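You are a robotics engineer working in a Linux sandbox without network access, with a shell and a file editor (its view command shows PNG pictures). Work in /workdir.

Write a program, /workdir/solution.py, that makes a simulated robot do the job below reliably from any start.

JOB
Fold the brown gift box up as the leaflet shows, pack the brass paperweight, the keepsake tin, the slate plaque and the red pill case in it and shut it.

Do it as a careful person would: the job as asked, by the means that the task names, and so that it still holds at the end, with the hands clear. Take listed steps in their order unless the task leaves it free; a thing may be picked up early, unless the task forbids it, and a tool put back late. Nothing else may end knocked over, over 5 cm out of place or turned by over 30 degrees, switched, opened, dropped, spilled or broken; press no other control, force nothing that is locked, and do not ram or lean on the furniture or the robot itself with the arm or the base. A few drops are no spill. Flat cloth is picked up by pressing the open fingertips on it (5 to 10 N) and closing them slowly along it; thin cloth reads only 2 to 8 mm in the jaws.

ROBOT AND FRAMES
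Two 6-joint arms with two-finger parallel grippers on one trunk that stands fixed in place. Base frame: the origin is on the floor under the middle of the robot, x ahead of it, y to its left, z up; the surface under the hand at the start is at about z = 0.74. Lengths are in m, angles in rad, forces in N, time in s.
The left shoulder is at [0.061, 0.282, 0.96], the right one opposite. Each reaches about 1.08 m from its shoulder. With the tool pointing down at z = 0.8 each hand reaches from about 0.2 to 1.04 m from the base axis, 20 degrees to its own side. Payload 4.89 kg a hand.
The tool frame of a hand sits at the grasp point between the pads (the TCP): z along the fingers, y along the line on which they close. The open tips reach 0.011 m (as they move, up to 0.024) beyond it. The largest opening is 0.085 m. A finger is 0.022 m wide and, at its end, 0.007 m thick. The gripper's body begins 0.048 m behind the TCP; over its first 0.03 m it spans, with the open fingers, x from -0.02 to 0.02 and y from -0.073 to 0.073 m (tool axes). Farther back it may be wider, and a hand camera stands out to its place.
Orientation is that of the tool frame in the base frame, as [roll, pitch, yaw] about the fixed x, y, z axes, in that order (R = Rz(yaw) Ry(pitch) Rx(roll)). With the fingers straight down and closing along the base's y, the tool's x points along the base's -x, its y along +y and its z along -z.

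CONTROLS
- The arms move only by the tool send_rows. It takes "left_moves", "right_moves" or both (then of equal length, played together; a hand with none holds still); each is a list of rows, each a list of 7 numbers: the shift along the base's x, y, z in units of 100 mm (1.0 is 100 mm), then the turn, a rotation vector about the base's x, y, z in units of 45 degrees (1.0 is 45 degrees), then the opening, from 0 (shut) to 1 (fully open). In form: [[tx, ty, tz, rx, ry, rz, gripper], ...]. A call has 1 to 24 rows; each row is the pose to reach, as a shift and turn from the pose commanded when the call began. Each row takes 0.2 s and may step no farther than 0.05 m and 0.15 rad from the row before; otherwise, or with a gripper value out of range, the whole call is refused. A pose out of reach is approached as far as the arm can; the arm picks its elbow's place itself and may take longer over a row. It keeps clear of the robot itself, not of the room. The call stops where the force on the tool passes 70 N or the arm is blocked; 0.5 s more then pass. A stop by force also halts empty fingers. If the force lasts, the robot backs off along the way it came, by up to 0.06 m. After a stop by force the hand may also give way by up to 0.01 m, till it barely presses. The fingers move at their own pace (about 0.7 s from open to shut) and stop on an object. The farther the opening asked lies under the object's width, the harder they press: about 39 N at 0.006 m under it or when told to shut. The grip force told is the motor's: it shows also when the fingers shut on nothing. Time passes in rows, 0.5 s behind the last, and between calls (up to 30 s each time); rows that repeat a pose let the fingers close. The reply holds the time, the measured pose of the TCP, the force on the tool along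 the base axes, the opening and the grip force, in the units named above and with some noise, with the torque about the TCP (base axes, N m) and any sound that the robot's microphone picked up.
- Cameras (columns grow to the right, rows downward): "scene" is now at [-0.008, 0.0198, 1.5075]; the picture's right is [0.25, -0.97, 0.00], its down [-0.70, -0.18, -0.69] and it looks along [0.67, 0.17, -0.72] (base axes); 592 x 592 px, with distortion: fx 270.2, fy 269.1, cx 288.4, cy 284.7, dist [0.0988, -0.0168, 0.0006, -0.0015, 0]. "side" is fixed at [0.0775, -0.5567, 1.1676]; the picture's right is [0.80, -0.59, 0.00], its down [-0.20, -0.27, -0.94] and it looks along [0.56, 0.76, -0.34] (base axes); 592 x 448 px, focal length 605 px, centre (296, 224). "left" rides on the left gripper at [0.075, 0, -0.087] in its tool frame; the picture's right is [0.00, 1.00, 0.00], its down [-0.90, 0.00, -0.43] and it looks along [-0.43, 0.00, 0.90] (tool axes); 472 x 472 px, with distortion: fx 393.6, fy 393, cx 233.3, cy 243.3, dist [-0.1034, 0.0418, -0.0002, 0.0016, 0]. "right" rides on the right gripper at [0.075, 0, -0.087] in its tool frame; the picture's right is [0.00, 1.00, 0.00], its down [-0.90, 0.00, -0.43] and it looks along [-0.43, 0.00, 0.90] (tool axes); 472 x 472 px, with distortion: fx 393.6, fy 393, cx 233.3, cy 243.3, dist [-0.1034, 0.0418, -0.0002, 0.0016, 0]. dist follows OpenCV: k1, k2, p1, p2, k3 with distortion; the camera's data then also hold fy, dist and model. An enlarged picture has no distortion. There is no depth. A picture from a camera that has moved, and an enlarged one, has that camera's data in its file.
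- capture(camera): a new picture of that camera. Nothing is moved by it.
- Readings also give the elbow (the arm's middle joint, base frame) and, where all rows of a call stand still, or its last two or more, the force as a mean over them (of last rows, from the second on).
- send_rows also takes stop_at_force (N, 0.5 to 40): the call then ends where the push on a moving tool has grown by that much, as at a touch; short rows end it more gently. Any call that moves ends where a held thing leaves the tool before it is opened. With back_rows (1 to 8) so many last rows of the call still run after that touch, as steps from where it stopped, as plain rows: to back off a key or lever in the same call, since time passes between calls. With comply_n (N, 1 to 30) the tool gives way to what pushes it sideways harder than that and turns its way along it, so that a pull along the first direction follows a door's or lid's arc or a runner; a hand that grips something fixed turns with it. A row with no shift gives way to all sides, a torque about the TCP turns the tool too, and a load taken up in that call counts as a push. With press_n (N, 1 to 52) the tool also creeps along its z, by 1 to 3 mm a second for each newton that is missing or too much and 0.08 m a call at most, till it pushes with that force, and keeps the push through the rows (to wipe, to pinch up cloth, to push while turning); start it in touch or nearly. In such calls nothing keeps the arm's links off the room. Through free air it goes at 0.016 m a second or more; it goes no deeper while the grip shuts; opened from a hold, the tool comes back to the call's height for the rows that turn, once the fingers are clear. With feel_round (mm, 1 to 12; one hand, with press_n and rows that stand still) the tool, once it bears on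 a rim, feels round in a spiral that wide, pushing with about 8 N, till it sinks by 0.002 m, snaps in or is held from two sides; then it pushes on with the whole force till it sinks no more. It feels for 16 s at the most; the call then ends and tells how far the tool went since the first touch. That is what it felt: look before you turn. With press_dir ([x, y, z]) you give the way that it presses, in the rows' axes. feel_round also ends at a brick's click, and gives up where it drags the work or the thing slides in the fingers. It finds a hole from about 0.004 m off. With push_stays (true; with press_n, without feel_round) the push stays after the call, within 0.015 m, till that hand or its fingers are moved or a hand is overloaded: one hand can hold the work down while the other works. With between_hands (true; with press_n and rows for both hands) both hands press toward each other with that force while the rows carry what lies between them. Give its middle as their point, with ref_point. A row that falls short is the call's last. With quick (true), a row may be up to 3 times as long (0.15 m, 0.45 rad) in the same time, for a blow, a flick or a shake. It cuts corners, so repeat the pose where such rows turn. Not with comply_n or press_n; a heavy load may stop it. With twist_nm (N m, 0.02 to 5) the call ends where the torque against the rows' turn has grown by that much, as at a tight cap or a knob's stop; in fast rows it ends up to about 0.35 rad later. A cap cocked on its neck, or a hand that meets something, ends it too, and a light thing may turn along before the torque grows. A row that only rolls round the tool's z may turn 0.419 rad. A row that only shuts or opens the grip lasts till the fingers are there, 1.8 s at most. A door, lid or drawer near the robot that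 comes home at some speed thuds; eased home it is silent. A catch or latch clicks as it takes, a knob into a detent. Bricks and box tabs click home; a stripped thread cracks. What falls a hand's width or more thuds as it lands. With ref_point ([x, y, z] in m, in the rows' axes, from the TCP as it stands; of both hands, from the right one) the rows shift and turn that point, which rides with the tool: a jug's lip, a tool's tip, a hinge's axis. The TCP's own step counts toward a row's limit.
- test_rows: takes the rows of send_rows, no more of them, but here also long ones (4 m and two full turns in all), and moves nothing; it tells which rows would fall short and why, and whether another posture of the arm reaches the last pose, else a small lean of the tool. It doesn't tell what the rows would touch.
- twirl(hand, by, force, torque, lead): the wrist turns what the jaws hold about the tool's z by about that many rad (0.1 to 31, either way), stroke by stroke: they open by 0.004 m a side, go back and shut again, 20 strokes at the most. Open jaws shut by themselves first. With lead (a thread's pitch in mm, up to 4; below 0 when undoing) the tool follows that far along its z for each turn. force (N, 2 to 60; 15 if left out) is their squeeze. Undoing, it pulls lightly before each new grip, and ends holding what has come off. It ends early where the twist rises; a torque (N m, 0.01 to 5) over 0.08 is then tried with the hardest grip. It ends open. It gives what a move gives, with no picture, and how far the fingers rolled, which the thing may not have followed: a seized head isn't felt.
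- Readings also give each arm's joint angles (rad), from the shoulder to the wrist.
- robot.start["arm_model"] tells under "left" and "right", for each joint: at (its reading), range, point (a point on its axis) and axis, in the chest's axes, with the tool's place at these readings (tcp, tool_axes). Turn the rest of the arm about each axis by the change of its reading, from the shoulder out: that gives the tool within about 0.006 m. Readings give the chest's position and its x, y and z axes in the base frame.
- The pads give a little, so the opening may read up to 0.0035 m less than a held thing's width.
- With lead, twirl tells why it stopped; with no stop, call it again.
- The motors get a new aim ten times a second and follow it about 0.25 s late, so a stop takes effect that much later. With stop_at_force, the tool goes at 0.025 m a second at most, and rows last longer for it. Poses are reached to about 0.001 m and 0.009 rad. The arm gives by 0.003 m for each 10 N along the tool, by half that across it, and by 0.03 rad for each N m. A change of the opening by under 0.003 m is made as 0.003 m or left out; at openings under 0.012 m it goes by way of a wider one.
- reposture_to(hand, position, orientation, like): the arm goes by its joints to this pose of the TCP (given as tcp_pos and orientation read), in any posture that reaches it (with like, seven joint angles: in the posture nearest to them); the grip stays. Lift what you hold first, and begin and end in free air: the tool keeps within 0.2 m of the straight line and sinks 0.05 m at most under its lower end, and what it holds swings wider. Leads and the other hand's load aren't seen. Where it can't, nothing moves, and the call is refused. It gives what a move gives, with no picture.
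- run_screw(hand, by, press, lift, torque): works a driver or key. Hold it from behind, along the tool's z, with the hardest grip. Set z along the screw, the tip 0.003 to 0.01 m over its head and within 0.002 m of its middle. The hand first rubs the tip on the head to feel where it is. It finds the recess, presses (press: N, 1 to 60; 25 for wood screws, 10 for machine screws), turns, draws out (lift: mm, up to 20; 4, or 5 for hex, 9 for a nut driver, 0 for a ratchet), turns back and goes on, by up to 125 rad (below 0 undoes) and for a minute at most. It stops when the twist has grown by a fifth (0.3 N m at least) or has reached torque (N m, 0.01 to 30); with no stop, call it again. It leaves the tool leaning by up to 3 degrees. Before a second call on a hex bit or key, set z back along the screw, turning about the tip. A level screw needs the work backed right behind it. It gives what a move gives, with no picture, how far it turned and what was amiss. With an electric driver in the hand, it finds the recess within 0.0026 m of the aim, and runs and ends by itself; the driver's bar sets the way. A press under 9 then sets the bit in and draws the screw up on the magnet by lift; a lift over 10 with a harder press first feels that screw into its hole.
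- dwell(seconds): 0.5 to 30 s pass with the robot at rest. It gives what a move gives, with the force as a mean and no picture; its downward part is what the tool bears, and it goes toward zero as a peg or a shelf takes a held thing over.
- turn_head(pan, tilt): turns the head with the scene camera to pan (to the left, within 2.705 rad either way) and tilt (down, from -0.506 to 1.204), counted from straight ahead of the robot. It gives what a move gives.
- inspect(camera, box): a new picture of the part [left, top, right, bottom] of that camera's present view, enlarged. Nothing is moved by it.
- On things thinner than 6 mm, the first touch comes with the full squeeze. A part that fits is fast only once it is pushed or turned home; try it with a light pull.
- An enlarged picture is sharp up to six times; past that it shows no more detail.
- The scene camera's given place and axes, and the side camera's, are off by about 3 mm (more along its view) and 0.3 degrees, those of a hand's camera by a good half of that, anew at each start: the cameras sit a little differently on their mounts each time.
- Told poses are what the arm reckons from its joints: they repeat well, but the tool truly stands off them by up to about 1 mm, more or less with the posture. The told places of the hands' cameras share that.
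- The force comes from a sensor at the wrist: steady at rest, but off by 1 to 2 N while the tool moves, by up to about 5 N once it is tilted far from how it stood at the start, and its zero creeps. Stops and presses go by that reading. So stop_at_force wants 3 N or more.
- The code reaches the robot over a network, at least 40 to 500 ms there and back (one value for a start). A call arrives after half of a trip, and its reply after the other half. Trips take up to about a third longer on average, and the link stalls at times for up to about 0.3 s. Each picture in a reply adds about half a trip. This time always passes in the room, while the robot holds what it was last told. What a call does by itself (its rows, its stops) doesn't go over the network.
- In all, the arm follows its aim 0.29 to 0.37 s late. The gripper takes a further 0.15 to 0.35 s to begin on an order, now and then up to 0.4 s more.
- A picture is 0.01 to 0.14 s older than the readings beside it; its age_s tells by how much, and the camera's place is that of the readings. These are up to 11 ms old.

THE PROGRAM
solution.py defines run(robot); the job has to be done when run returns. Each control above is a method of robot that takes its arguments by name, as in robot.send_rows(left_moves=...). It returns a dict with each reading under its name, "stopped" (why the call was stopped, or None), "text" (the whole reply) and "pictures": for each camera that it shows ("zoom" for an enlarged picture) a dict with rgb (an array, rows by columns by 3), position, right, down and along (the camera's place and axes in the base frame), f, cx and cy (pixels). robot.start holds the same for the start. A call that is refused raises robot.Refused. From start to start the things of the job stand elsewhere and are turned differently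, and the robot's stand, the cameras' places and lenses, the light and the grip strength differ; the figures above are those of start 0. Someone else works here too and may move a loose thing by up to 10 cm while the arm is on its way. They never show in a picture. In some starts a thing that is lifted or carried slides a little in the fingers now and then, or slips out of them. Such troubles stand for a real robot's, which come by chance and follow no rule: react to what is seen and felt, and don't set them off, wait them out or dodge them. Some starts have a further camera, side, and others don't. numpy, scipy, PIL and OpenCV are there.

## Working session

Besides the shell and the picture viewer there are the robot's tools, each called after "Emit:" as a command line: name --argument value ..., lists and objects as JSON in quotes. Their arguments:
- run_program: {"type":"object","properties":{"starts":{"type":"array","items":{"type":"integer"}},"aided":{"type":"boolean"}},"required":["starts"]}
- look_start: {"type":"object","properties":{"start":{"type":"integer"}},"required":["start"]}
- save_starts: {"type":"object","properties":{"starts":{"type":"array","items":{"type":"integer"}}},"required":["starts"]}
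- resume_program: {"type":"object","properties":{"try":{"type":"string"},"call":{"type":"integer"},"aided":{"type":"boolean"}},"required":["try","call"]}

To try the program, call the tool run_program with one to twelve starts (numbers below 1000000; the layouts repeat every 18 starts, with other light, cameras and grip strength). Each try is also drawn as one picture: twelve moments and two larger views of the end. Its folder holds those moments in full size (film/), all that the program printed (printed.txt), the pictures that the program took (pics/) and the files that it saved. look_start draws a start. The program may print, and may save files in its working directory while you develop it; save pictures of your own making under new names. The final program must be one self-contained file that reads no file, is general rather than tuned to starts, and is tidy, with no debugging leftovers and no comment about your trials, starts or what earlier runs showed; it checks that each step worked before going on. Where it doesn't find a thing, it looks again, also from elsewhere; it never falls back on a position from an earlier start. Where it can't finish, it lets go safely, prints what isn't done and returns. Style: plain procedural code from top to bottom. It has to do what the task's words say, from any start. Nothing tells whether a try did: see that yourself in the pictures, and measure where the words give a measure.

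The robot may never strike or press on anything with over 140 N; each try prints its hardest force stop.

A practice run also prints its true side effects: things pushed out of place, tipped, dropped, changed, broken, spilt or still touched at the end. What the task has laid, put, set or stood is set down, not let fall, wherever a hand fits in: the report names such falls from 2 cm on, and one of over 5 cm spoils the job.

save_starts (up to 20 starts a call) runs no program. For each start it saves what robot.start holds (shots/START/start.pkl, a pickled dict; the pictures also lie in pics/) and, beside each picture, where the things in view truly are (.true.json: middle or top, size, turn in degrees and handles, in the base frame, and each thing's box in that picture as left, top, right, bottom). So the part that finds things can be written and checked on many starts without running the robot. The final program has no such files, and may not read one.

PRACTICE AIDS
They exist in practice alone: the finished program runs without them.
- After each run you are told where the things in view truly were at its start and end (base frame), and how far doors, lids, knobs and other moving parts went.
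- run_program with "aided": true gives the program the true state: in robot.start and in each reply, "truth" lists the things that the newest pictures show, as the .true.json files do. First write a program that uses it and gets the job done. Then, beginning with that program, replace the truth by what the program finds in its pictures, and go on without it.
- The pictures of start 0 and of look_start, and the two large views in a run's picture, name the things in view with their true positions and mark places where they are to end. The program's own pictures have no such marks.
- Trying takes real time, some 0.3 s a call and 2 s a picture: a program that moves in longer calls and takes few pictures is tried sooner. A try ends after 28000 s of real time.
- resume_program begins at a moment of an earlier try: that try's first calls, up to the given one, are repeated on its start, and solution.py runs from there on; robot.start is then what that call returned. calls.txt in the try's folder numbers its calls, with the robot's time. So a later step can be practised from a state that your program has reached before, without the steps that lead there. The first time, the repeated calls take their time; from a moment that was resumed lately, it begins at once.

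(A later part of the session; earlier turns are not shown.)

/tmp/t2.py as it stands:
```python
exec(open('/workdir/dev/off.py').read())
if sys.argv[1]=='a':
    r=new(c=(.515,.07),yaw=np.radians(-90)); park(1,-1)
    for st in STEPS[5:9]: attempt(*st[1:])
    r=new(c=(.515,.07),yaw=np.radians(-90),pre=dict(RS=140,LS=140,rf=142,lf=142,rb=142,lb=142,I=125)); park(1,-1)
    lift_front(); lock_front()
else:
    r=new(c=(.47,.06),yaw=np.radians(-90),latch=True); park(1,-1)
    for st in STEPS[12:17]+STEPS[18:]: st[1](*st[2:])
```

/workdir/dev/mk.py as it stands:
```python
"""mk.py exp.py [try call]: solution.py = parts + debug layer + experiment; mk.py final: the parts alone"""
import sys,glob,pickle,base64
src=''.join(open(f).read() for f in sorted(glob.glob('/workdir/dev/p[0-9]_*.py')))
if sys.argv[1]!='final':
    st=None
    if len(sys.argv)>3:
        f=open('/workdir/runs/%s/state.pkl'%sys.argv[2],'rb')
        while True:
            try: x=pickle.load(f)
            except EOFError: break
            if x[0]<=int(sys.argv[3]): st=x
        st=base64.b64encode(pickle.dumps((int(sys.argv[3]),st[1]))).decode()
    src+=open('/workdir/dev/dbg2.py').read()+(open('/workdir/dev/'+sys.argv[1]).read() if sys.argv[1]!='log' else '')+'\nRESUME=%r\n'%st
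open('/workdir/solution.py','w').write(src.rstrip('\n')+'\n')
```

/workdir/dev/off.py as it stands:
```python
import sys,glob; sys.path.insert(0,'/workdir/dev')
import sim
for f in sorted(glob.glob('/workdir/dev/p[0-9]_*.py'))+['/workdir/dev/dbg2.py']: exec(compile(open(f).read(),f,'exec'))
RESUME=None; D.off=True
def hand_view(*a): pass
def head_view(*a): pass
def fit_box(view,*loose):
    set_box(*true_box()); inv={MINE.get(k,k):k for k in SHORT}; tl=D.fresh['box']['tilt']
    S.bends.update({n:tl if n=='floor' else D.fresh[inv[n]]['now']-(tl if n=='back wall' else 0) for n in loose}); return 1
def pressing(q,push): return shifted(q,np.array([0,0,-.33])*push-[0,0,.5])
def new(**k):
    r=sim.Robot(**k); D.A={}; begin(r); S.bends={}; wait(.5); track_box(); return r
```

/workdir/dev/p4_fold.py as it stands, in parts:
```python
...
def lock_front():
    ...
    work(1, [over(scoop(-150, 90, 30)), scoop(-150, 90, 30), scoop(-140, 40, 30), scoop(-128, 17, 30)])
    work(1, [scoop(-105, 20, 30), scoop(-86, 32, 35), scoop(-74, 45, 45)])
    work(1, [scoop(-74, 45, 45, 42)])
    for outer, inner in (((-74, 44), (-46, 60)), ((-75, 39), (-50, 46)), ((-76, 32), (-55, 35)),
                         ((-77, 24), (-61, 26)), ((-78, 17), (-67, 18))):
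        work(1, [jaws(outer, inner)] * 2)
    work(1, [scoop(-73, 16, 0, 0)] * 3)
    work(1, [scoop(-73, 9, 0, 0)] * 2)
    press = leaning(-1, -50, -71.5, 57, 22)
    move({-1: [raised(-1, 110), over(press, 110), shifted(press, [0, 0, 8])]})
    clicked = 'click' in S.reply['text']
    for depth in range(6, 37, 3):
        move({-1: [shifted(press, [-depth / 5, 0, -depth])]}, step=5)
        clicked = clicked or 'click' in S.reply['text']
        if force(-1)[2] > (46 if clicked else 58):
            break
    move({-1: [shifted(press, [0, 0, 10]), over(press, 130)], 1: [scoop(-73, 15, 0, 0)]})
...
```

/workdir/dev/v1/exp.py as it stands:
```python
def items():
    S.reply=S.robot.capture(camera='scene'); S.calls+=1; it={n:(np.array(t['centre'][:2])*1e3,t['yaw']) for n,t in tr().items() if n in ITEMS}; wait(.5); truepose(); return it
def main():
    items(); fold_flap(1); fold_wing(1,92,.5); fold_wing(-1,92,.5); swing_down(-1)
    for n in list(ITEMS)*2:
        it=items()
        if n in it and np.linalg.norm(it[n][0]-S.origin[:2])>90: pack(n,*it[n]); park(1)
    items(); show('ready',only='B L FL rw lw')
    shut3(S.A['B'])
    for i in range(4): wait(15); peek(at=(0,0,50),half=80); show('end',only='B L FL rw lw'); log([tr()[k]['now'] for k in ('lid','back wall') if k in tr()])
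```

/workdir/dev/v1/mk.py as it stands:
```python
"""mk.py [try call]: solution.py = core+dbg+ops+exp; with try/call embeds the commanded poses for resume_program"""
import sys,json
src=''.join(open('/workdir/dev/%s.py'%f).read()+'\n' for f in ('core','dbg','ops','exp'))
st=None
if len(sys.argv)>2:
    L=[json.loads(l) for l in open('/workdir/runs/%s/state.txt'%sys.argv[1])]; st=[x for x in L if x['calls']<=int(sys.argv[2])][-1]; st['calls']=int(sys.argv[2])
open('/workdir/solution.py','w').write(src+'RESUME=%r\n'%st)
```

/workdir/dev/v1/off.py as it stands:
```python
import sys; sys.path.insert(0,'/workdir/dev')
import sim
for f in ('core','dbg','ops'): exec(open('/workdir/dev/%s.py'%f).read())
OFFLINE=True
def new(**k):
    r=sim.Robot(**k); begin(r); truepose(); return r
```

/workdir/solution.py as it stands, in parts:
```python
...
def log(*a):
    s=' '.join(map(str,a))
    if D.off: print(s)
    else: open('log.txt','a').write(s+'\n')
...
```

```bash
cd /workdir; sed -i 's/wait(.5); track_box(); return r/wait(.5); fit_box(0); return r/' dev/off.py; python3 /tmp/t2.py a > /tmp/oa.txt 2>&1 & python3 /tmp/t2.py b > /tmp/ob.txt 2>&1; wait; grep -E '==|FAIL|EXC|NEAR|ARM|REACH|J6|SING|ELBOW|!!|Error|lock_front|File' /tmp/oa.txt | cut -c1-150 | head -60; grep -E 'NEAR|ARM|REACH|J6|SING|ELBOW|!!|Error|File|=' /tmp/ob.txt | cut -c1-150
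```

```text
== fold_side (1,) #2
== fold_side (-1,) #14
== fold_ears (-1,) #27
#30 t48 fold_ears:7 lb=146 R1,0,29 box-f.r0:29 f.l0-lb:1 LOW_r 78 ARM 55
#32 t51 fold_ears:9 lb=91 R1,0,29 box-f.r0:29 LOW_r 78 ARM 55
#34 t60 fold_ears:7 lf=146 R0,0,29 box-f.r0:29 f.l0-lf:1 LOW_r 78 ARM 55
#36 t63 fold_ears:9 lf=91 R0,0,29 box-f.r0:29 LOW_r 78 ARM 55
== fold_ears (1,) #38
#44 t83 fold_ears:7 rb=146 L-0,-0,29 box-f.l0:29 f.r0-rb:1 LOW_l 78 ARM 46
#46 t86 fold_ears:9 rb=91 L-0,-0,29 box-f.l0:29 LOW_l 78 ARM 46
#64 t18 lock_front:3 g-0/85 L0,0,29 box-f.l0:29 LOW_l 78
#65 t19 lock_front:4 F=90 rf=90 lf=90 @516,69,-89 g-0/86 L1,2,29 R0,-5,-2 box-f.l0:29 F-f.r0:5 LOW_l 78
#66 t19 lock_front:5 g-0/43 L1,2,29 R0,-5,-3 box-f.l0:29 F-f.r0:5 LOW_l 78
#67 t20 lock_front:8 T=2 I=89 g-0/33 L2,3,29 R1,-3,2 box-f.l0:29 F-f.r0:3 I-f.r0:2 LOW_l 78
#68 t21 lock_front:8 T=6 I=115 g-0/27 L2,3,29 R0,-2,6 box-f.l0:29 F-f.r0:2 I-f.r0:4 LOW_l 78
#69 t22 lock_front:8 I=135 g-0/22 L2,3,29 R0,2,7 box-f.l0:29 F-rf:4 I-rf:3 F-lf:4 I-lf:4 F-f.r0:2 I-f.r0:7 LOW_l 78
#70 t23 lock_front:8 T=22 g-0/18 L2,3,29 R-0,6,12 box-f.l0:29 F-rf:16 I-rf:22 F-lf:19 I-lf:24 F-f.r0:4 I-f.r0:14 LOW_l 78
#71 t23 lock_front:8 T=43 I=131 g-0/12 L2,2,29 R-0,7,5 box-f.l0:29 F-rf:17 T-rf:1 I-rf:22 F-lf:18 T-lf:2 I-lf:14 F-f.r0:2 I-f.r0:8 LOW_l 78
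#72 t24 lock_front:9 T=51 I=128 RS=86 g-0/8 L2,1,29 R-0,3,8 box-f.l0:29 F-rf:18 T-rf:1 I-rf:30 F-lf:20 T-lf:1 I-lf:31 F-f.r0:32 I-f.r0:35 LOW_l 78
#73 t25 lock_front:10 LS=86 g-0/8 L2,1,29 R-0,3,27 box-f.l0:29 F-rf:16 I-rf:24 F-lf:16 I-lf:25 F-f.r0:32 I-f.r0:33 LOW_l 78
#74 t26 lock_front:12 g0/8 R-0,3,22 F-rf:14 I-rf:23 F-lf:14 I-lf:23 F-f.r0:41 I-f.r0:45 NEAR 27 ARM 31
#75 t27 lock_front:15 T=54 I=126 g-0/8 L0,1,20 R-0,2,19 F-rf:6 I-rf:14 F-lf:6 I-lf:14 F-f.r0:38 T-f.l0:21 I-f.r0:40 NEAR 35 ARM 31
#76 t28 lock_front:15 g-0/8 L0,2,29 R-0,2,18 F-rf:10 I-rf:18 F-lf:9 I-lf:14 F-f.r0:39 T-f.l0:29 I-f.r0:41 NEAR 35 ARM 31
#77 t28 lock_front:15 T=57 I=123 g-0/8 L0,3,38 R-0,2,17 F-rf:6 I-rf:11 F-lf:9 I-lf:9 F-f.r0:37 T-f.l0:38 I-f.r0:34 NEAR 35 ARM 31
#78 t29 lock_front:15 T=59 I=121 g0/9 L0,4,46 R-0,2,16 F-rf:6 I-rf:8 F-lf:5 I-lf:9 F-f.r0:37 T-f.l0:46 I-f.r0:39 ARM 31
#79 t29 lock_front:15 T=64 I=117 g0/9 L0,5,54 R-0,1,14 F-rf:5 I-rf:8 F-lf:5 I-lf:8 F-f.r0:37 T-f.l0:54 I-f.r0:42 ARM 31
#80 t30 lock_front:15 T=79 I=102 g0/9 L0,6,58 R-0,0,10 F-rf:3 I-rf:8 F-lf:3 I-lf:8 F-f.r0:36 T-f.l0:58 I-f.r0:38 ARM 32
#81 t30 lock_front:15 T=92 I=89 g0/9 L0,7,63 R-0,-1,7 F-rf:2 T-rf:1 I-rf:8 F-lf:2 T-lf:1 I-lf:8 F-f.r0:37 T-f.l0:63 I-f.r0:37 ARM 32
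#82 t31 lock_front:19 T=83 I=98 @516,67,-90 g0/9 F-rf:1 I-rf:3 F-lf:1 I-lf:3 F-f.r0:38 I-f.r0:38 NEAR 30 ARM 32
#83 t32 lock_front:23 F=87 T=62 I=92 @508,67,-90 g0/30 F-rf:1 I-rf:2 F-lf:1 I-lf:2 I-f.r0:1 NEAR 28 ARM 32
#84 t34 park:5 F=75 T=50 I=74 F-rf:1 I-rf:1 F-lf:1 I-lf:1 NEAR 31 ARM 31
#1 t1 new:1 F=90 T=90 I=90 RS=89 LS=89 rf=90 lf=90 rb=85 lb=85 @470,60,-90 
#7 t14 crease_back:6 B=85 rb=90 lb=90 tilt87 g3/-0 L-1,-3,3 R0,0,29 LS-f.l0:26 L-f.r0:29 LOW_r 78
#9 t17 crease_back:8 B=37 rb=87 tilt37 g3/-0 R0,0,29 LS-f.l0:26 L-f.r0:29 LOW_r 78
#10 t17 crease_back:10 B=43 lb=88 tilt43 g30/-0 R0,0,29 L-f.r0:29 LOW_r 78
#12 t21 park:5 B=47 tilt47 R0,0,29 L-f.r0:29 LOW_r 78
#16 t25 nudge_up:6 lw=39 @471,58,-90 L-12,-0,2 R4,0,29 L-f.r0:29 f.l0-lw:11 LOW_r 78
#17 t26 nudge_up:7 lw=17 R4,0,29 L-f.r0:29 LOW_r 78
#18 t28 push_up:2 lw=91 L-5,-0,-2 R3,0,29 L-f.r0:29 f.l0-lw:5 LOW_r 78
#21 t30 overbend:6 lw=56 R3,0,29 L-f.r0:29 LOW_r 78
#23 t36 take_hold:3 lw=54 R1,0,29 L-f.r0:29 LOW_r 78 LOW_l 86
#29 t44 nudge_up:6 rw=39 L-3,-0,34 R12,1,3 L-f.l0:34 f.r0-rw:11 LOW_l 70
#30 t44 nudge_up:7 rw=17 L-3,-0,34 L-f.l0:34 LOW_l 70
#31 t47 push_up:2 rw=91 L-2,-0,34 R5,-0,-2 L-f.l0:34 f.r0-rw:5 LOW_l 70
#34 t49 overbend:6 rw=56 L-1,-0,34 L-f.l0:34 LOW_l 70
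#36 t52 fold_flap:4 rw=54 L-0,0,34 L-f.l0:34 LOW_l 70
#40 t58 nudge_up:6 FL=7 @470,60,-90 L-0,-2,34 L-f.l0:34 LOW_l 70
#42 t61 push_up:2 FL=90 L-0,-3,34 R0,5,3 L-f.l0:34 FL-f.r0:5 LOW_l 70
#43 t63 overbend:4 FL=174 L-0,-2,34 R-0,-2,5 L-f.l0:34 FL-f.r0:5 NEAR 28 LOW_l 70 ARM 38
#45 t65 overbend:6 FL=110 L-0,-1,34 L-f.l0:34 NEAR 28 LOW_l 70 ARM 38
#46 t68 fold_flap:8 FL=106 L-0,-0,34 L-f.l0:34 LOW_l 70
#53 t85 guide_lid:5 B=52 rw=90 lw=91 @463,60,-90 L-7,-0,-0 R7,0,-0 f.r0-rw:7 f.l0-lw:7
#55 t88 guide_lid:8 B=45 @201,61,-90 tilt28 L-7,-0,0 R7,0,-0 f.r0-rw:7 f.l0-lw:7
#56 t89 guide_lid:10 B=43 rw=82 lw=57 @205,30,-88 tilt19 
#58 t91 guide_lid:12 rw=78 
#59 t92 shut:6 B=46 @213,30,-88 tilt46 
```

```bash
cd /workdir; sed -i 's/        wait(3)$/        wait(1)/; s/leaning(-1, -50, -71.5, 57, 22)/leaning(-1, -53, -71.5, 57, 22)/' dev/p4_fold.py; python3 dev/mk.py log; python3 -m pyflakes solution.py 2>/dev/null | head; python3 -c "import solution"
```

```text
(no output)
```

Emit:
run_program --starts '[20,33,18,29,7,4]' --aided true

```text
start 20: the program ran to its end; ended at 175 s after 75 calls; force stops 0; side effects: none; picture: runs/036_start20/film.png
truly, at the start (base frame, m): brown gift box middle [0.534, 0.082, 0.741], turned -95.0 degrees; brass paperweight middle [0.603, -0.203, 0.748], turned 76.0 degrees; brown gift box inside top [0.536, 0.082, 0.743], turned -95.0 degrees; keepsake tin middle [0.497, -0.188, 0.749], turned -98.0 degrees; slate plaque middle [0.695, -0.197, 0.748], turned -159.0 degrees; red pill case middle [0.77, -0.308, 0.748], turned -66.0 degrees; blue column middle [0.598, -0.51, 0.767], turned -90.0 degrees; gold star middle [0.488, -0.53, 0.77], turned -90.0 degrees; silver collar middle [0.563, -0.57, 0.746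], turned -90.0 degrees; wide foot ring middle [0.648, -0.565, 0.747], turned -90.0 degrees; brown gift box left side middle [0.543, 0.194, 0.741], turned to -0.0 degrees (shut 90.0, open 0.0); brown gift box back wall middle [0.636, 0.074, 0.741], turned to -0.0 degrees (shut 90.0, open 0.0); brown gift box left back ear middle [0.644, 0.186, 0.741], turned to 0.0 degrees (shut 90.0, open 0.0); brown gift box front wall middle [0.432, 0.091, 0.741], turned to -0.0 degrees (shut 90.0, open 0.0); brown gift box left front ear middle [0.441, 0.202, 0.741], turned to -0.0 degrees (shut 90.0, open 0.0); brown gift box wall top middle [0.403, 0.093, 0.741], turned to -0.0 degrees (shut 90.0, open 0.0)
truly, at the end (base frame, m): brown gift box middle [0.517, 0.073, 0.742], turned -90.0 degrees; brass paperweight middle [0.603, -0.203, 0.748], turned 76.0 degrees; brown gift box inside top [0.519, 0.073, 0.743], turned -90.0 degrees; keepsake tin middle [0.497, -0.188, 0.749], turned -98.0 degrees; slate plaque middle [0.695, -0.197, 0.748], turned -159.0 degrees; red pill case middle [0.77, -0.308, 0.748], turned -66.0 degrees; brown gift box left front ear middle [0.416, 0.168, 0.767], turned to -15.0 degrees (shut 90.0, open 0.0); brown gift box left side middle [0.518, 0.16, 0.767], turned to 87.9 degrees (shut 90.0, open 0.0); brown gift box right side middle [0.517, -0.016, 0.767], turned to 85.8 degrees (shut 90.0, open 0.0); brown gift box right front ear middle [0.415, -0.021, 0.767], turned to -11.6 degrees (shut 90.0, open 0.0); brown gift box left back ear middle [0.619, 0.167, 0.767], turned to -14.9 degrees (shut 90.0, open 0.0); brown gift box right back ear middle [0.618, -0.022, 0.767], turned to -11.6 degrees (shut 90.0, open 0.0); wheel guard middle [0.568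, 0.635, 0.773], turned 0.0 degrees; blue column middle [0.598, -0.51, 0.767], turned -90.0 degrees; gold star middle [0.488, -0.53, 0.77], turned -90.0 degrees; brown gift box front wall middle [0.415, 0.073, 0.742], turned to 0.0 degrees (shut 90.0, open 0.0)
truly, parts that move: brown gift box left side turns from 90 (shut) to 0 (open) degrees: -0 at the start, -0 to 147.5 on the way, 87.9 at the end; brown gift box back wall turns from 90 (shut) to 0 (open) degrees: -0 at the start, -0 to -0 on the way, 0 at the end; brown gift box left back ear turns from 90 (shut) to 0 (open) degrees: 0 at the start, -31 to 0.1 on the way, -14.9 at the end; brown gift box front wall turns from 90 (shut) to 0 (open) degrees: -0 at the start, -0 to -0 on the way, 0 at the end; brown gift box left front ear turns from 90 (shut) to 0 (open) degrees: -0 at the start, -31 to 0.1 on the way, -15 at the end; brown gift box wall top turns from 90 (shut) to 0 (open) degrees: -0 at the start, -0 to -0 on the way, -0 at the end; brown gift box right back ear turns from 90 (shut) to 0 (open) degrees: 0 at the start, -26.4 to 0.1 on the way, -11.6 at the end; brown gift box right side turns from 90 (shut) to 0 (open) degrees: -0 at the start, -0 to 145.7 on the way, 85.8 at the end
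Not done: fold the left side, fold the left ears, fold the right ears, crease the inner wall, crease the front wall, lock the front wall, crease the back wall, bend the left wing, bend the right wing, bend the flap, set the body down, pack the gifts, shut the lid.

start 33: the program ran to its end; ended at 271 s after 137 calls; force stops 0; side effects: none; picture: runs/036_start33/film.png
truly, at the start (base frame, m): brown gift box middle [0.757, 0.189, 0.741], turned 89.0 degrees; brass paperweight middle [0.671, -0.042, 0.748], turned -58.0 degrees; brown gift box inside top [0.755, 0.189, 0.743], turned 89.0 degrees; keepsake tin middle [0.632, -0.212, 0.749], turned 30.0 degrees; slate plaque middle [0.85, -0.046, 0.748], turned 81.0 degrees; red pill case middle [0.733, -0.113, 0.748], turned 5.0 degrees; brown gift box back wall middle [0.655, 0.19, 0.741], turned to -0.0 degrees (shut 90.0, open 0.0); brown gift box right back ear middle [0.656, 0.302, 0.741], turned to 0.0 degrees (shut 90.0, open 0.0); brown gift box right side middle [0.758, 0.301, 0.741], turned to -0.0 degrees (shut 90.0, open 0.0); brown gift box lid middle [0.558, 0.191, 0.741], turned to 0.0 degrees (shut 90.0, open 0.0); brown gift box right lid wing middle [0.556, 0.293, 0.741], turned to 0.0 degrees (shut 90.0, open 0.0); brown gift box left back ear middle [0.654, 0.078, 0.741], turned to 0.0 degrees (shut 90.0, open 0.0); brown gift box left side middle [0.755, 0.077, 0.741], turned to -0.0 degrees (shut 90.0, open 0.0); brown gift box left lid wing middle [0.553, 0.09, 0.741], turned to 0.0 degrees (shut 90.0, open 0.0); brown gift box front wall middle [0.859, 0.188, 0.741], turned to -0.0 degrees (shut 90.0, open 0.0); brown gift box right front ear middle [0.861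, 0.3, 0.741], turned to -0.0 degrees (shut 90.0, open 0.0)
truly, at the end (base frame, m): brown gift box middle [0.507, 0.076, 0.742], turned -89.0 degrees; brass paperweight middle [0.83, -0.162, 0.748], turned -58.0 degrees; brown gift box inside top [0.508, 0.076, 0.743], turned -89.0 degrees; keepsake tin middle [0.632, -0.212, 0.749], turned 30.0 degrees; slate plaque middle [0.881, -0.242, 0.748], turned 82.0 degrees; red pill case middle [0.745, -0.158, 0.748], turned 6.0 degrees; gold star middle [0.488, -0.43, 0.77], turned -90.0 degrees; brown gift box left side middle [0.506, 0.163, 0.767], turned to 89.1 degrees (shut 90.0, open 0.0); brown gift box left front ear middle [0.405, 0.172, 0.767], turned to -20.1 degrees (shut 90.0, open 0.0); blue column middle [0.598, -0.41, 0.767], turned -90.0 degrees; brown gift box right side middle [0.508, -0.012, 0.767], turned to 86.0 degrees (shut 90.0, open 0.0); brown gift box right front ear middle [0.406, -0.019, 0.767], turned to -12.6 degrees (shut 90.0, open 0.0); brown gift box left back ear middle [0.606, 0.174, 0.767], turned to -20.1 degrees (shut 90.0, open 0.0); brown gift box right back ear middle [0.609, -0.017, 0.766], turned to -12.6 degrees (shut 90.0, open 0.0); silver collar middle [0.563, -0.47, 0.746], turned -90.0 degrees; wide foot ring middle [0.648, -0.465, 0.747], turned -90.0 degrees
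truly, parts that move: brown gift box back wall turns from 90 (shut) to 0 (open) degrees: -0 at the start, -0 to -0 on the way, -0 at the end; brown gift box right back ear turns from 90 (shut) to 0 (open) degrees: 0 at the start, -27.9 to 0.2 on the way, -12.6 at the end; brown gift box right side turns from 90 (shut) to 0 (open) degrees: -0 at the start, -0 to 146.3 on the way, 86 at the end; brown gift box lid turns from 90 (shut) to 0 (open) degrees: 0 at the start, 0 to 0 on the way, -0 at the end; brown gift box right lid wing turns from 90 (shut) to 0 (open) degrees: 0 at the start, 0 to 0.2 on the way, 0.2 at the end; brown gift box left back ear turns from 90 (shut) to 0 (open) degrees: 0 at the start, -39.3 to 0.1 on the way, -20.1 at the end; brown gift box left side turns from 90 (shut) to 0 (open) degrees: -0 at the start, -0 to 149.3 on the way, 89.1 at the end; brown gift box left lid wing turns from 90 (shut) to 0 (open) degrees: 0 at the start, 0 to 0.2 on the way, 0.2 at the end
Not done: fold the left side, fold the left ears, fold the right ears, crease the inner wall, crease the front wall, lock the front wall, crease the back wall, bend the left wing, bend the right wing, bend the flap, set the body down, pack the gifts, shut the lid.

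start 18: the program ran to its end; ended at 268 s after 119 calls; force stops 0; side effects: none; picture: runs/036_start18/film.png
truly, at the start (base frame, m): brown gift box middle [0.558, 0.298, 0.741], turned 0.0 degrees; brass paperweight middle [0.7, 0.043, 0.748], turned -29.0 degrees; brown gift box inside top [0.558, 0.299, 0.743], turned 0.0 degrees; keepsake tin middle [0.687, -0.137, 0.749], turned -60.0 degrees; slate plaque middle [0.575, -0.097, 0.748], turned 113.0 degrees; red pill case middle [0.859, 0.092, 0.748], turned -58.0 degrees; brown gift box back wall middle [0.559, 0.4, 0.741], turned to -0.0 degrees (shut 90.0, open 0.0); brown gift box left back ear middle [0.447, 0.4, 0.741], turned to 0.0 degrees (shut 90.0, open 0.0); blue column middle [0.648, -0.36, 0.767], turned -90.0 degrees; brown gift box left side middle [0.446, 0.298, 0.741], turned to -0.0 degrees (shut 90.0, open 0.0); brown gift box right back ear middle [0.671, 0.399, 0.741], turned to 0.0 degrees (shut 90.0, open 0.0); brown gift box lid middle [0.559, 0.497, 0.741], turned to 0.0 degrees (shut 90.0, open 0.0); brown gift box right side middle [0.67, 0.297, 0.741], turned to -0.0 degrees (shut 90.0, open 0.0); brown gift box left lid wing middle [0.458, 0.501, 0.741], turned to 0.0 degrees (shut 90.0, open 0.0); brown gift box front wall middle [0.557, 0.195, 0.741], turned to -0.0 degrees (shut 90.0, open 0.0); brown gift box right lid wing middle [0.661, 0.5, 0.741], turned to 0.0 degrees (shut 90.0, open 0.0)
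truly, at the end (base frame, m): brown gift box middle [0.51, 0.074, 0.742], turned -90.0 degrees; brass paperweight middle [0.759, -0.14, 0.748], turned -29.0 degrees; brown gift box inside top [0.511, 0.074, 0.743], turned -90.0 degrees; keepsake tin middle [0.687, -0.137, 0.749], turned -60.0 degrees; slate plaque middle [0.565, -0.223, 0.748], turned 114.0 degrees; red pill case middle [0.657, -0.224, 0.748], turned -58.0 degrees; gold star middle [0.538, -0.38, 0.77], turned -90.0 degrees; blue column middle [0.648, -0.36, 0.767], turned -90.0 degrees; brown gift box left side middle [0.509, 0.161, 0.767], turned to 88.4 degrees (shut 90.0, open 0.0); brown gift box left front ear middle [0.408, 0.169, 0.767], turned to -17.2 degrees (shut 90.0, open 0.0); brown gift box right side middle [0.51, -0.015, 0.767], turned to 85.9 degrees (shut 90.0, open 0.0); brown gift box right front ear middle [0.409, -0.022, 0.767], turned to -12.0 degrees (shut 90.0, open 0.0); brown gift box left back ear middle [0.609, 0.17, 0.767], turned to -17.2 degrees (shut 90.0, open 0.0); brown gift box right back ear middle [0.612, -0.02, 0.767], turned to -12.0 degrees (shut 90.0, open 0.0); silver collar middle [0.613, -0.42, 0.746], turned -90.0 degrees; name plate middle [0.523, -0.495, 0.761], turned -90.0 degrees
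truly, parts that move: brown gift box back wall turns from 90 (shut) to 0 (open) degrees: -0 at the start, -0 to -0 on the way, -0 at the end; brown gift box left back ear turns from 90 (shut) to 0 (open) degrees: 0 at the start, -34.6 to 0 on the way, -17.2 at the end; brown gift box left side turns from 90 (shut) to 0 (open) degrees: -0 at the start, -0 to 148.2 on the way, 88.4 at the end; brown gift box right back ear turns from 90 (shut) to 0 (open) degrees: 0 at the start, -26.9 to 0.1 on the way, -12 at the end; brown gift box lid turns from 90 (shut) to 0 (open) degrees: 0 at the start, 0 to 0 on the way, 0 at the end; brown gift box right side turns from 90 (shut) to 0 (open) degrees: -0 at the start, -0 to 145.9 on the way, 85.9 at the end; brown gift box left lid wing turns from 90 (shut) to 0 (open) degrees: 0 at the start, 0 to 0.1 on the way, 0.1 at the end; brown gift box front wall turns from 90 (shut) to 0 (open) degrees: -0 at the start, -0 to -0 on the way, 0 at the end
Not done: fold the left side, fold the left ears, fold the right ears, crease the inner wall, crease the front wall, lock the front wall, crease the back wall, bend the left wing, bend the right wing, bend the flap, set the body down, pack the gifts, shut the lid.

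start 29: the program ran to its end; ended at 257 s after 118 calls; force stops 0; side effects: none; picture: runs/036_start29/film.png
truly, at the start (base frame, m): brown gift box middle [0.597, 0.229, 0.741], turned 0.0 degrees; brass paperweight middle [0.488, -0.027, 0.748], turned 24.0 degrees; brown gift box inside top [0.597, 0.231, 0.743], turned 0.0 degrees; keepsake tin middle [0.834, -0.032, 0.749], turned 36.0 degrees; slate plaque middle [0.748, 0.023, 0.748], turned 46.0 degrees; red pill case middle [0.743, -0.161, 0.748], turned -147.0 degrees; brown gift box right back ear middle [0.709, 0.331, 0.741], turned to 0.0 degrees (shut 90.0, open 0.0); brown gift box right lid wing middle [0.699, 0.431, 0.741], turned to 0.0 degrees (shut 90.0, open 0.0); brown gift box right side middle [0.709, 0.229, 0.741], turned to -0.0 degrees (shut 90.0, open 0.0); brown gift box back wall middle [0.597, 0.331, 0.741], turned to -0.0 degrees (shut 90.0, open 0.0); box leaflet middle [0.868, 0.507, 0.873], turned -87.0 degrees; brown gift box lid middle [0.598, 0.428, 0.741], turned to 0.0 degrees (shut 90.0, open 0.0); blue column middle [0.598, -0.36, 0.767], turned -90.0 degrees; brown gift box right front ear middle [0.708, 0.126, 0.741], turned to -0.0 degrees (shut 90.0, open 0.0); brown gift box lid flap middle [0.598, 0.521, 0.741], turned to 0.0 degrees (shut 90.0, open 0.0); brown gift box left back ear middle [0.485, 0.331, 0.741], turned to 0.0 degrees (shut 90.0, open 0.0)
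truly, at the end (base frame, m): brown gift box middle [0.516, 0.071, 0.742], turned -90.0 degrees; brass paperweight middle [0.439, -0.201, 0.748], turned 24.0 degrees; brown gift box inside top [0.517, 0.071, 0.743], turned -90.0 degrees; keepsake tin middle [0.875, -0.09, 0.749], turned 36.0 degrees; slate plaque middle [0.83, -0.161, 0.748], turned 46.0 degrees; red pill case middle [0.743, -0.161, 0.748], turned -147.0 degrees; gold star middle [0.488, -0.38, 0.77], turned -90.0 degrees; blue column middle [0.598, -0.36, 0.767], turned -90.0 degrees; brown gift box left front ear middle [0.415, 0.168, 0.767], turned to -22.7 degrees (shut 90.0, open 0.0); brown gift box right side middle [0.516, -0.018, 0.767], turned to 85.0 degrees (shut 90.0, open 0.0); brown gift box left side middle [0.515, 0.158, 0.767], turned to 89.8 degrees (shut 90.0, open 0.0); brown gift box right front ear middle [0.414, -0.023, 0.766], turned to -9.5 degrees (shut 90.0, open 0.0); silver collar middle [0.563, -0.42, 0.746], turned -90.0 degrees; brown gift box left back ear middle [0.615, 0.169, 0.767], turned to -22.7 degrees (shut 90.0, open 0.0); brown gift box right back ear middle [0.618, -0.022, 0.766], turned to -9.5 degrees (shut 90.0, open 0.0); wide foot ring middle [0.648, -0.415, 0.747], turned -90.0 degrees
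truly, parts that move: brown gift box right back ear turns from 90 (shut) to 0 (open) degrees: 0 at the start, -23.1 to 0.2 on the way, -9.5 at the end; brown gift box right lid wing turns from 90 (shut) to 0 (open) degrees: 0 at the start, 0 to 0.1 on the way, 0.1 at the end; brown gift box right side turns from 90 (shut) to 0 (open) degrees: -0 at the start, -0 to 144.5 on the way, 85 at the end; brown gift box back wall turns from 90 (shut) to 0 (open) degrees: -0 at the start, -0 to -0 on the way, 0 at the end; brown gift box lid turns from 90 (shut) to 0 (open) degrees: 0 at the start, 0 to 0 on the way, -0 at the end; brown gift box right front ear turns from 90 (shut) to 0 (open) degrees: -0 at the start, -23.1 to 0.1 on the way, -9.5 at the end; brown gift box lid flap turns from 90 (shut) to 0 (open) degrees: 0 at the start, 0 to 0 on the way, 0 at the end; brown gift box left back ear turns from 90 (shut) to 0 (open) degrees: 0 at the start, -43.6 to 0.1 on the way, -22.7 at the end
Not done: fold the left side, fold the left ears, fold the right ears, crease the inner wall, crease the front wall, lock the front wall, crease the back wall, bend the left wing, bend the right wing, bend the flap, set the body down, pack the gifts, shut the lid.

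start 7: the program ran to its end; ended at 305 s after 138 calls; force stops 0; side effects: none; picture: runs/036_start7/film.png
truly, at the start (base frame, m): brown gift box middle [0.525, 0.14, 0.741], turned 96.0 degrees; brass paperweight middle [0.77, -0.162, 0.748], turned -132.0 degrees; brown gift box inside top [0.523, 0.14, 0.743], turned 96.0 degrees; keepsake tin middle [0.471, -0.173, 0.749], turned -65.0 degrees; slate plaque middle [0.552, -0.158, 0.748], turned -92.0 degrees; red pill case middle [0.676, -0.092, 0.748], turned 101.0 degrees; brown gift box front wall middle [0.627, 0.151, 0.741], turned to -0.0 degrees (shut 90.0, open 0.0); brown gift box wall top middle [0.655, 0.154, 0.741], turned to -0.0 degrees (shut 90.0, open 0.0); brown gift box inner wall middle [0.683, 0.157, 0.741], turned to -0.0 degrees (shut 90.0, open 0.0); brown gift box right front ear middle [0.615, 0.262, 0.741], turned to -0.0 degrees (shut 90.0, open 0.0); brown gift box right side middle [0.513, 0.251, 0.741], turned to -0.0 degrees (shut 90.0, open 0.0); brown gift box left front ear middle [0.639, 0.039, 0.741], turned to -0.0 degrees (shut 90.0, open 0.0); blue column middle [0.548, -0.46, 0.767], turned -90.0 degrees; brown gift box left side middle [0.537, 0.028, 0.741], turned to -0.0 degrees (shut 90.0, open 0.0); brown gift box back wall middle [0.423, 0.129, 0.741], turned to -0.0 degrees (shut 90.0, open 0.0); brown gift box right back ear middle [0.412, 0.24, 0.741], turned to 0.0 degrees (shut 90.0, open 0.0)
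truly, at the end (base frame, m): brown gift box middle [0.513, 0.07, 0.742], turned -90.0 degrees; brass paperweight middle [0.77, -0.162, 0.748], turned -132.0 degrees; brown gift box inside top [0.515, 0.07, 0.743], turned -90.0 degrees; keepsake tin middle [0.466, -0.211, 0.749], turned -65.0 degrees; slate plaque middle [0.56, -0.221, 0.748], turned -92.0 degrees; red pill case middle [0.689, -0.181, 0.748], turned 100.0 degrees; brown gift box left front ear middle [0.413, 0.168, 0.767], turned to -24.0 degrees (shut 90.0, open 0.0); brown gift box right side middle [0.513, -0.019, 0.767], turned to 85.2 degrees (shut 90.0, open 0.0); brown gift box left side middle [0.513, 0.157, 0.767], turned to 90.1 degrees (shut 90.0, open 0.0); brown gift box right front ear middle [0.411, -0.024, 0.767], turned to -9.8 degrees (shut 90.0, open 0.0); brown gift box left back ear middle [0.612, 0.168, 0.767], turned to -23.9 degrees (shut 90.0, open 0.0); blue column middle [0.548, -0.46, 0.767], turned -90.0 degrees; brown gift box right back ear middle [0.615, -0.023, 0.766], turned to -9.8 degrees (shut 90.0, open 0.0); gold star middle [0.438, -0.48, 0.77], turned -90.0 degrees; wheel guard middle [0.518, 0.685, 0.773], turned 0.0 degrees; silver collar middle [0.513, -0.52, 0.746], turned -90.0 degrees
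truly, parts that move: brown gift box front wall turns from 90 (shut) to 0 (open) degrees: -0 at the start, -0 to -0 on the way, 0 at the end; brown gift box wall top turns from 90 (shut) to 0 (open) degrees: -0 at the start, -0 to 0.1 on the way, 0 at the end; brown gift box inner wall turns from 90 (shut) to 0 (open) degrees: -0 at the start, -0 to -0 on the way, -0 at the end; brown gift box right front ear turns from 90 (shut) to 0 (open) degrees: -0 at the start, -23.4 to 0.1 on the way, -9.8 at the end; brown gift box right side turns from 90 (shut) to 0 (open) degrees: -0 at the start, -0 to 144.6 on the way, 85.2 at the end; brown gift box left front ear turns from 90 (shut) to 0 (open) degrees: -0 at the start, -45.4 to 0.1 on the way, -24 at the end; brown gift box left side turns from 90 (shut) to 0 (open) degrees: -0 at the start, -0 to 150.9 on the way, 90.1 at the end; brown gift box back wall turns from 90 (shut) to 0 (open) degrees: -0 at the start, -0.1 to -0 on the way, -0 at the end
Not done: fold the left side, fold the left ears, fold the right ears, crease the inner wall, crease the front wall, lock the front wall, crease the back wall, bend the left wing, bend the right wing, bend the flap, set the body down, pack the gifts, shut the lid.

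start 4: the program ran to its end; ended at 229 s after 118 calls; force stops 0; side effects: none; picture: runs/036_start4/film.png
truly, at the start (base frame, m): brown gift box middle [0.645, 0.179, 0.741], turned 1.0 degrees; brass paperweight middle [0.843, -0.082, 0.748], turned 97.0 degrees; brown gift box inside top [0.645, 0.181, 0.743], turned 1.0 degrees; keepsake tin middle [0.502, 0.002, 0.749], turned -24.0 degrees; slate plaque middle [0.726, -0.11, 0.748], turned -36.0 degrees; red pill case middle [0.7, -0.221, 0.748], turned 68.0 degrees; brown gift box left side middle [0.533, 0.177, 0.741], turned to -0.0 degrees (shut 90.0, open 0.0); brown gift box left back ear middle [0.531, 0.279, 0.741], turned to 0.0 degrees (shut 90.0, open 0.0); brown gift box left front ear middle [0.535, 0.074, 0.741], turned to -0.0 degrees (shut 90.0, open 0.0); brown gift box back wall middle [0.643, 0.281, 0.741], turned to -0.0 degrees (shut 90.0, open 0.0); brown gift box front wall middle [0.647, 0.077, 0.741], turned to -0.0 degrees (shut 90.0, open 0.0); brown gift box wall top middle [0.648, 0.048, 0.741], turned to -0.0 degrees (shut 90.0, open 0.0); blue column middle [0.598, -0.46, 0.767], turned -90.0 degrees; gold star middle [0.488, -0.48, 0.77], turned -90.0 degrees; brown gift box left lid wing middle [0.54, 0.38, 0.741], turned to 0.0 degrees (shut 90.0, open 0.0); brown gift box inner wall middle [0.648, 0.019, 0.741], turned to -0.0 degrees (shut 90.0, open 0.0)
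truly, at the end (base frame, m): brown gift box middle [0.517, 0.075, 0.742], turned -89.0 degrees; brass paperweight middle [0.87, -0.088, 0.748], turned 97.0 degrees; brown gift box inside top [0.519, 0.075, 0.743], turned -89.0 degrees; keepsake tin middle [0.455, -0.211, 0.749], turned -24.0 degrees; slate plaque middle [0.76, -0.154, 0.748], turned -36.0 degrees; red pill case middle [0.7, -0.221, 0.748], turned 68.0 degrees; brown gift box left front ear middle [0.415, 0.17, 0.767], turned to -18.0 degrees (shut 90.0, open 0.0); brown gift box left side middle [0.516, 0.162, 0.767], turned to 88.6 degrees (shut 90.0, open 0.0); brown gift box right front ear middle [0.416, -0.021, 0.767], turned to -12.8 degrees (shut 90.0, open 0.0); brown gift box right side middle [0.518, -0.013, 0.767], turned to 86.3 degrees (shut 90.0, open 0.0); brown gift box left back ear middle [0.616, 0.172, 0.767], turned to -17.9 degrees (shut 90.0, open 0.0); brown gift box right back ear middle [0.619, -0.019, 0.767], turned to -12.8 degrees (shut 90.0, open 0.0); gold star middle [0.488, -0.48, 0.77], turned -90.0 degrees; blue column middle [0.598, -0.46, 0.767], turned -90.0 degrees; silver collar middle [0.563, -0.52, 0.746], turned -90.0 degrees; wheel guard middle [0.568, 0.685, 0.773], turned 0.0 degrees
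truly, parts that move: brown gift box left side turns from 90 (shut) to 0 (open) degrees: -0 at the start, -0 to 148.5 on the way, 88.6 at the end; brown gift box left back ear turns from 90 (shut) to 0 (open) degrees: 0 at the start, -35.9 to 0 on the way, -17.9 at the end; brown gift box left front ear turns from 90 (shut) to 0 (open) degrees: -0 at the start, -35.9 to 0.1 on the way, -18 at the end; brown gift box back wall turns from 90 (shut) to 0 (open) degrees: -0 at the start, -0 to -0 on the way, 0 at the end; brown gift box front wall turns from 90 (shut) to 0 (open) degrees: -0 at the start, -0 to -0 on the way, 0 at the end; brown gift box wall top turns from 90 (shut) to 0 (open) degrees: -0 at the start, -0 to 0.1 on the way, 0 at the end; brown gift box left lid wing turns from 90 (shut) to 0 (open) degrees: 0 at the start, 0 to 0.1 on the way, 0.1 at the end; brown gift box inner wall turns from 90 (shut) to 0 (open) degrees: -0 at the start, -0 to -0 on the way, -0 at the end
Not done: fold the left side, fold the left ears, fold the right ears, crease the inner wall, crease the front wall, lock the front wall, crease the back wall, bend the left wing, bend the right wing, bend the flap, set the body down, pack the gifts, shut the lid.
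```

```bash
cd /workdir; for d in runs/036*; do echo "#### $d"; grep -E 'FAIL|EXC|!!.*(limit|block|left the)' -B0 $d/log.txt | cut -c1-130 | head -8; grep '==' $d/log.txt | tail -1; cat $d/printed.txt | tail -3 | cut -c1-200; done
```

```text
#### runs/036_start18
  FAILED
--
  FAILED
--
  FAILED
== fold_side (-1,) #77
Not done: fold the left side, fold the left ears, fold the right ears, crease the inner wall, crease the front wall, lock the front wall, crease the back wall, bend the left wing, bend the right wing,
#### runs/036_start20
  FAILED
--
  FAILED
--
  FAILED
== fold_side (-1,) #33
Not done: fold the left side, fold the left ears, fold the right ears, crease the inner wall, crease the front wall, lock the front wall, crease the back wall, bend the left wing, bend the right wing,
#### runs/036_start29
  FAILED
--
  FAILED
--
  FAILED
== fold_side (-1,) #76
Not done: fold the left side, fold the left ears, fold the right ears, crease the inner wall, crease the front wall, lock the front wall, crease the back wall, bend the left wing, bend the right wing,
#### runs/036_start33
  FAILED
--
  FAILED
--
  FAILED
== fold_side (-1,) #95
Not done: fold the left side, fold the left ears, fold the right ears, crease the inner wall, crease the front wall, lock the front wall, crease the back wall, bend the left wing, bend the right wing,
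#### runs/036_start4
  FAILED
--
  FAILED
--
  FAILED
== fold_side (-1,) #76
Not done: fold the left side, fold the left ears, fold the right ears, crease the inner wall, crease the front wall, lock the front wall, crease the back wall, bend the left wing, bend the right wing,
#### runs/036_start7
  FAILED
--
  FAILED
--
  FAILED
--
  FAILED
== fold_side (-1,) #96
Not done: fold the left side, fold the left ears, fold the right ears, crease the inner wall, crease the front wall, lock the front wall, crease the back wall, bend the left wing, bend the right wing,
```

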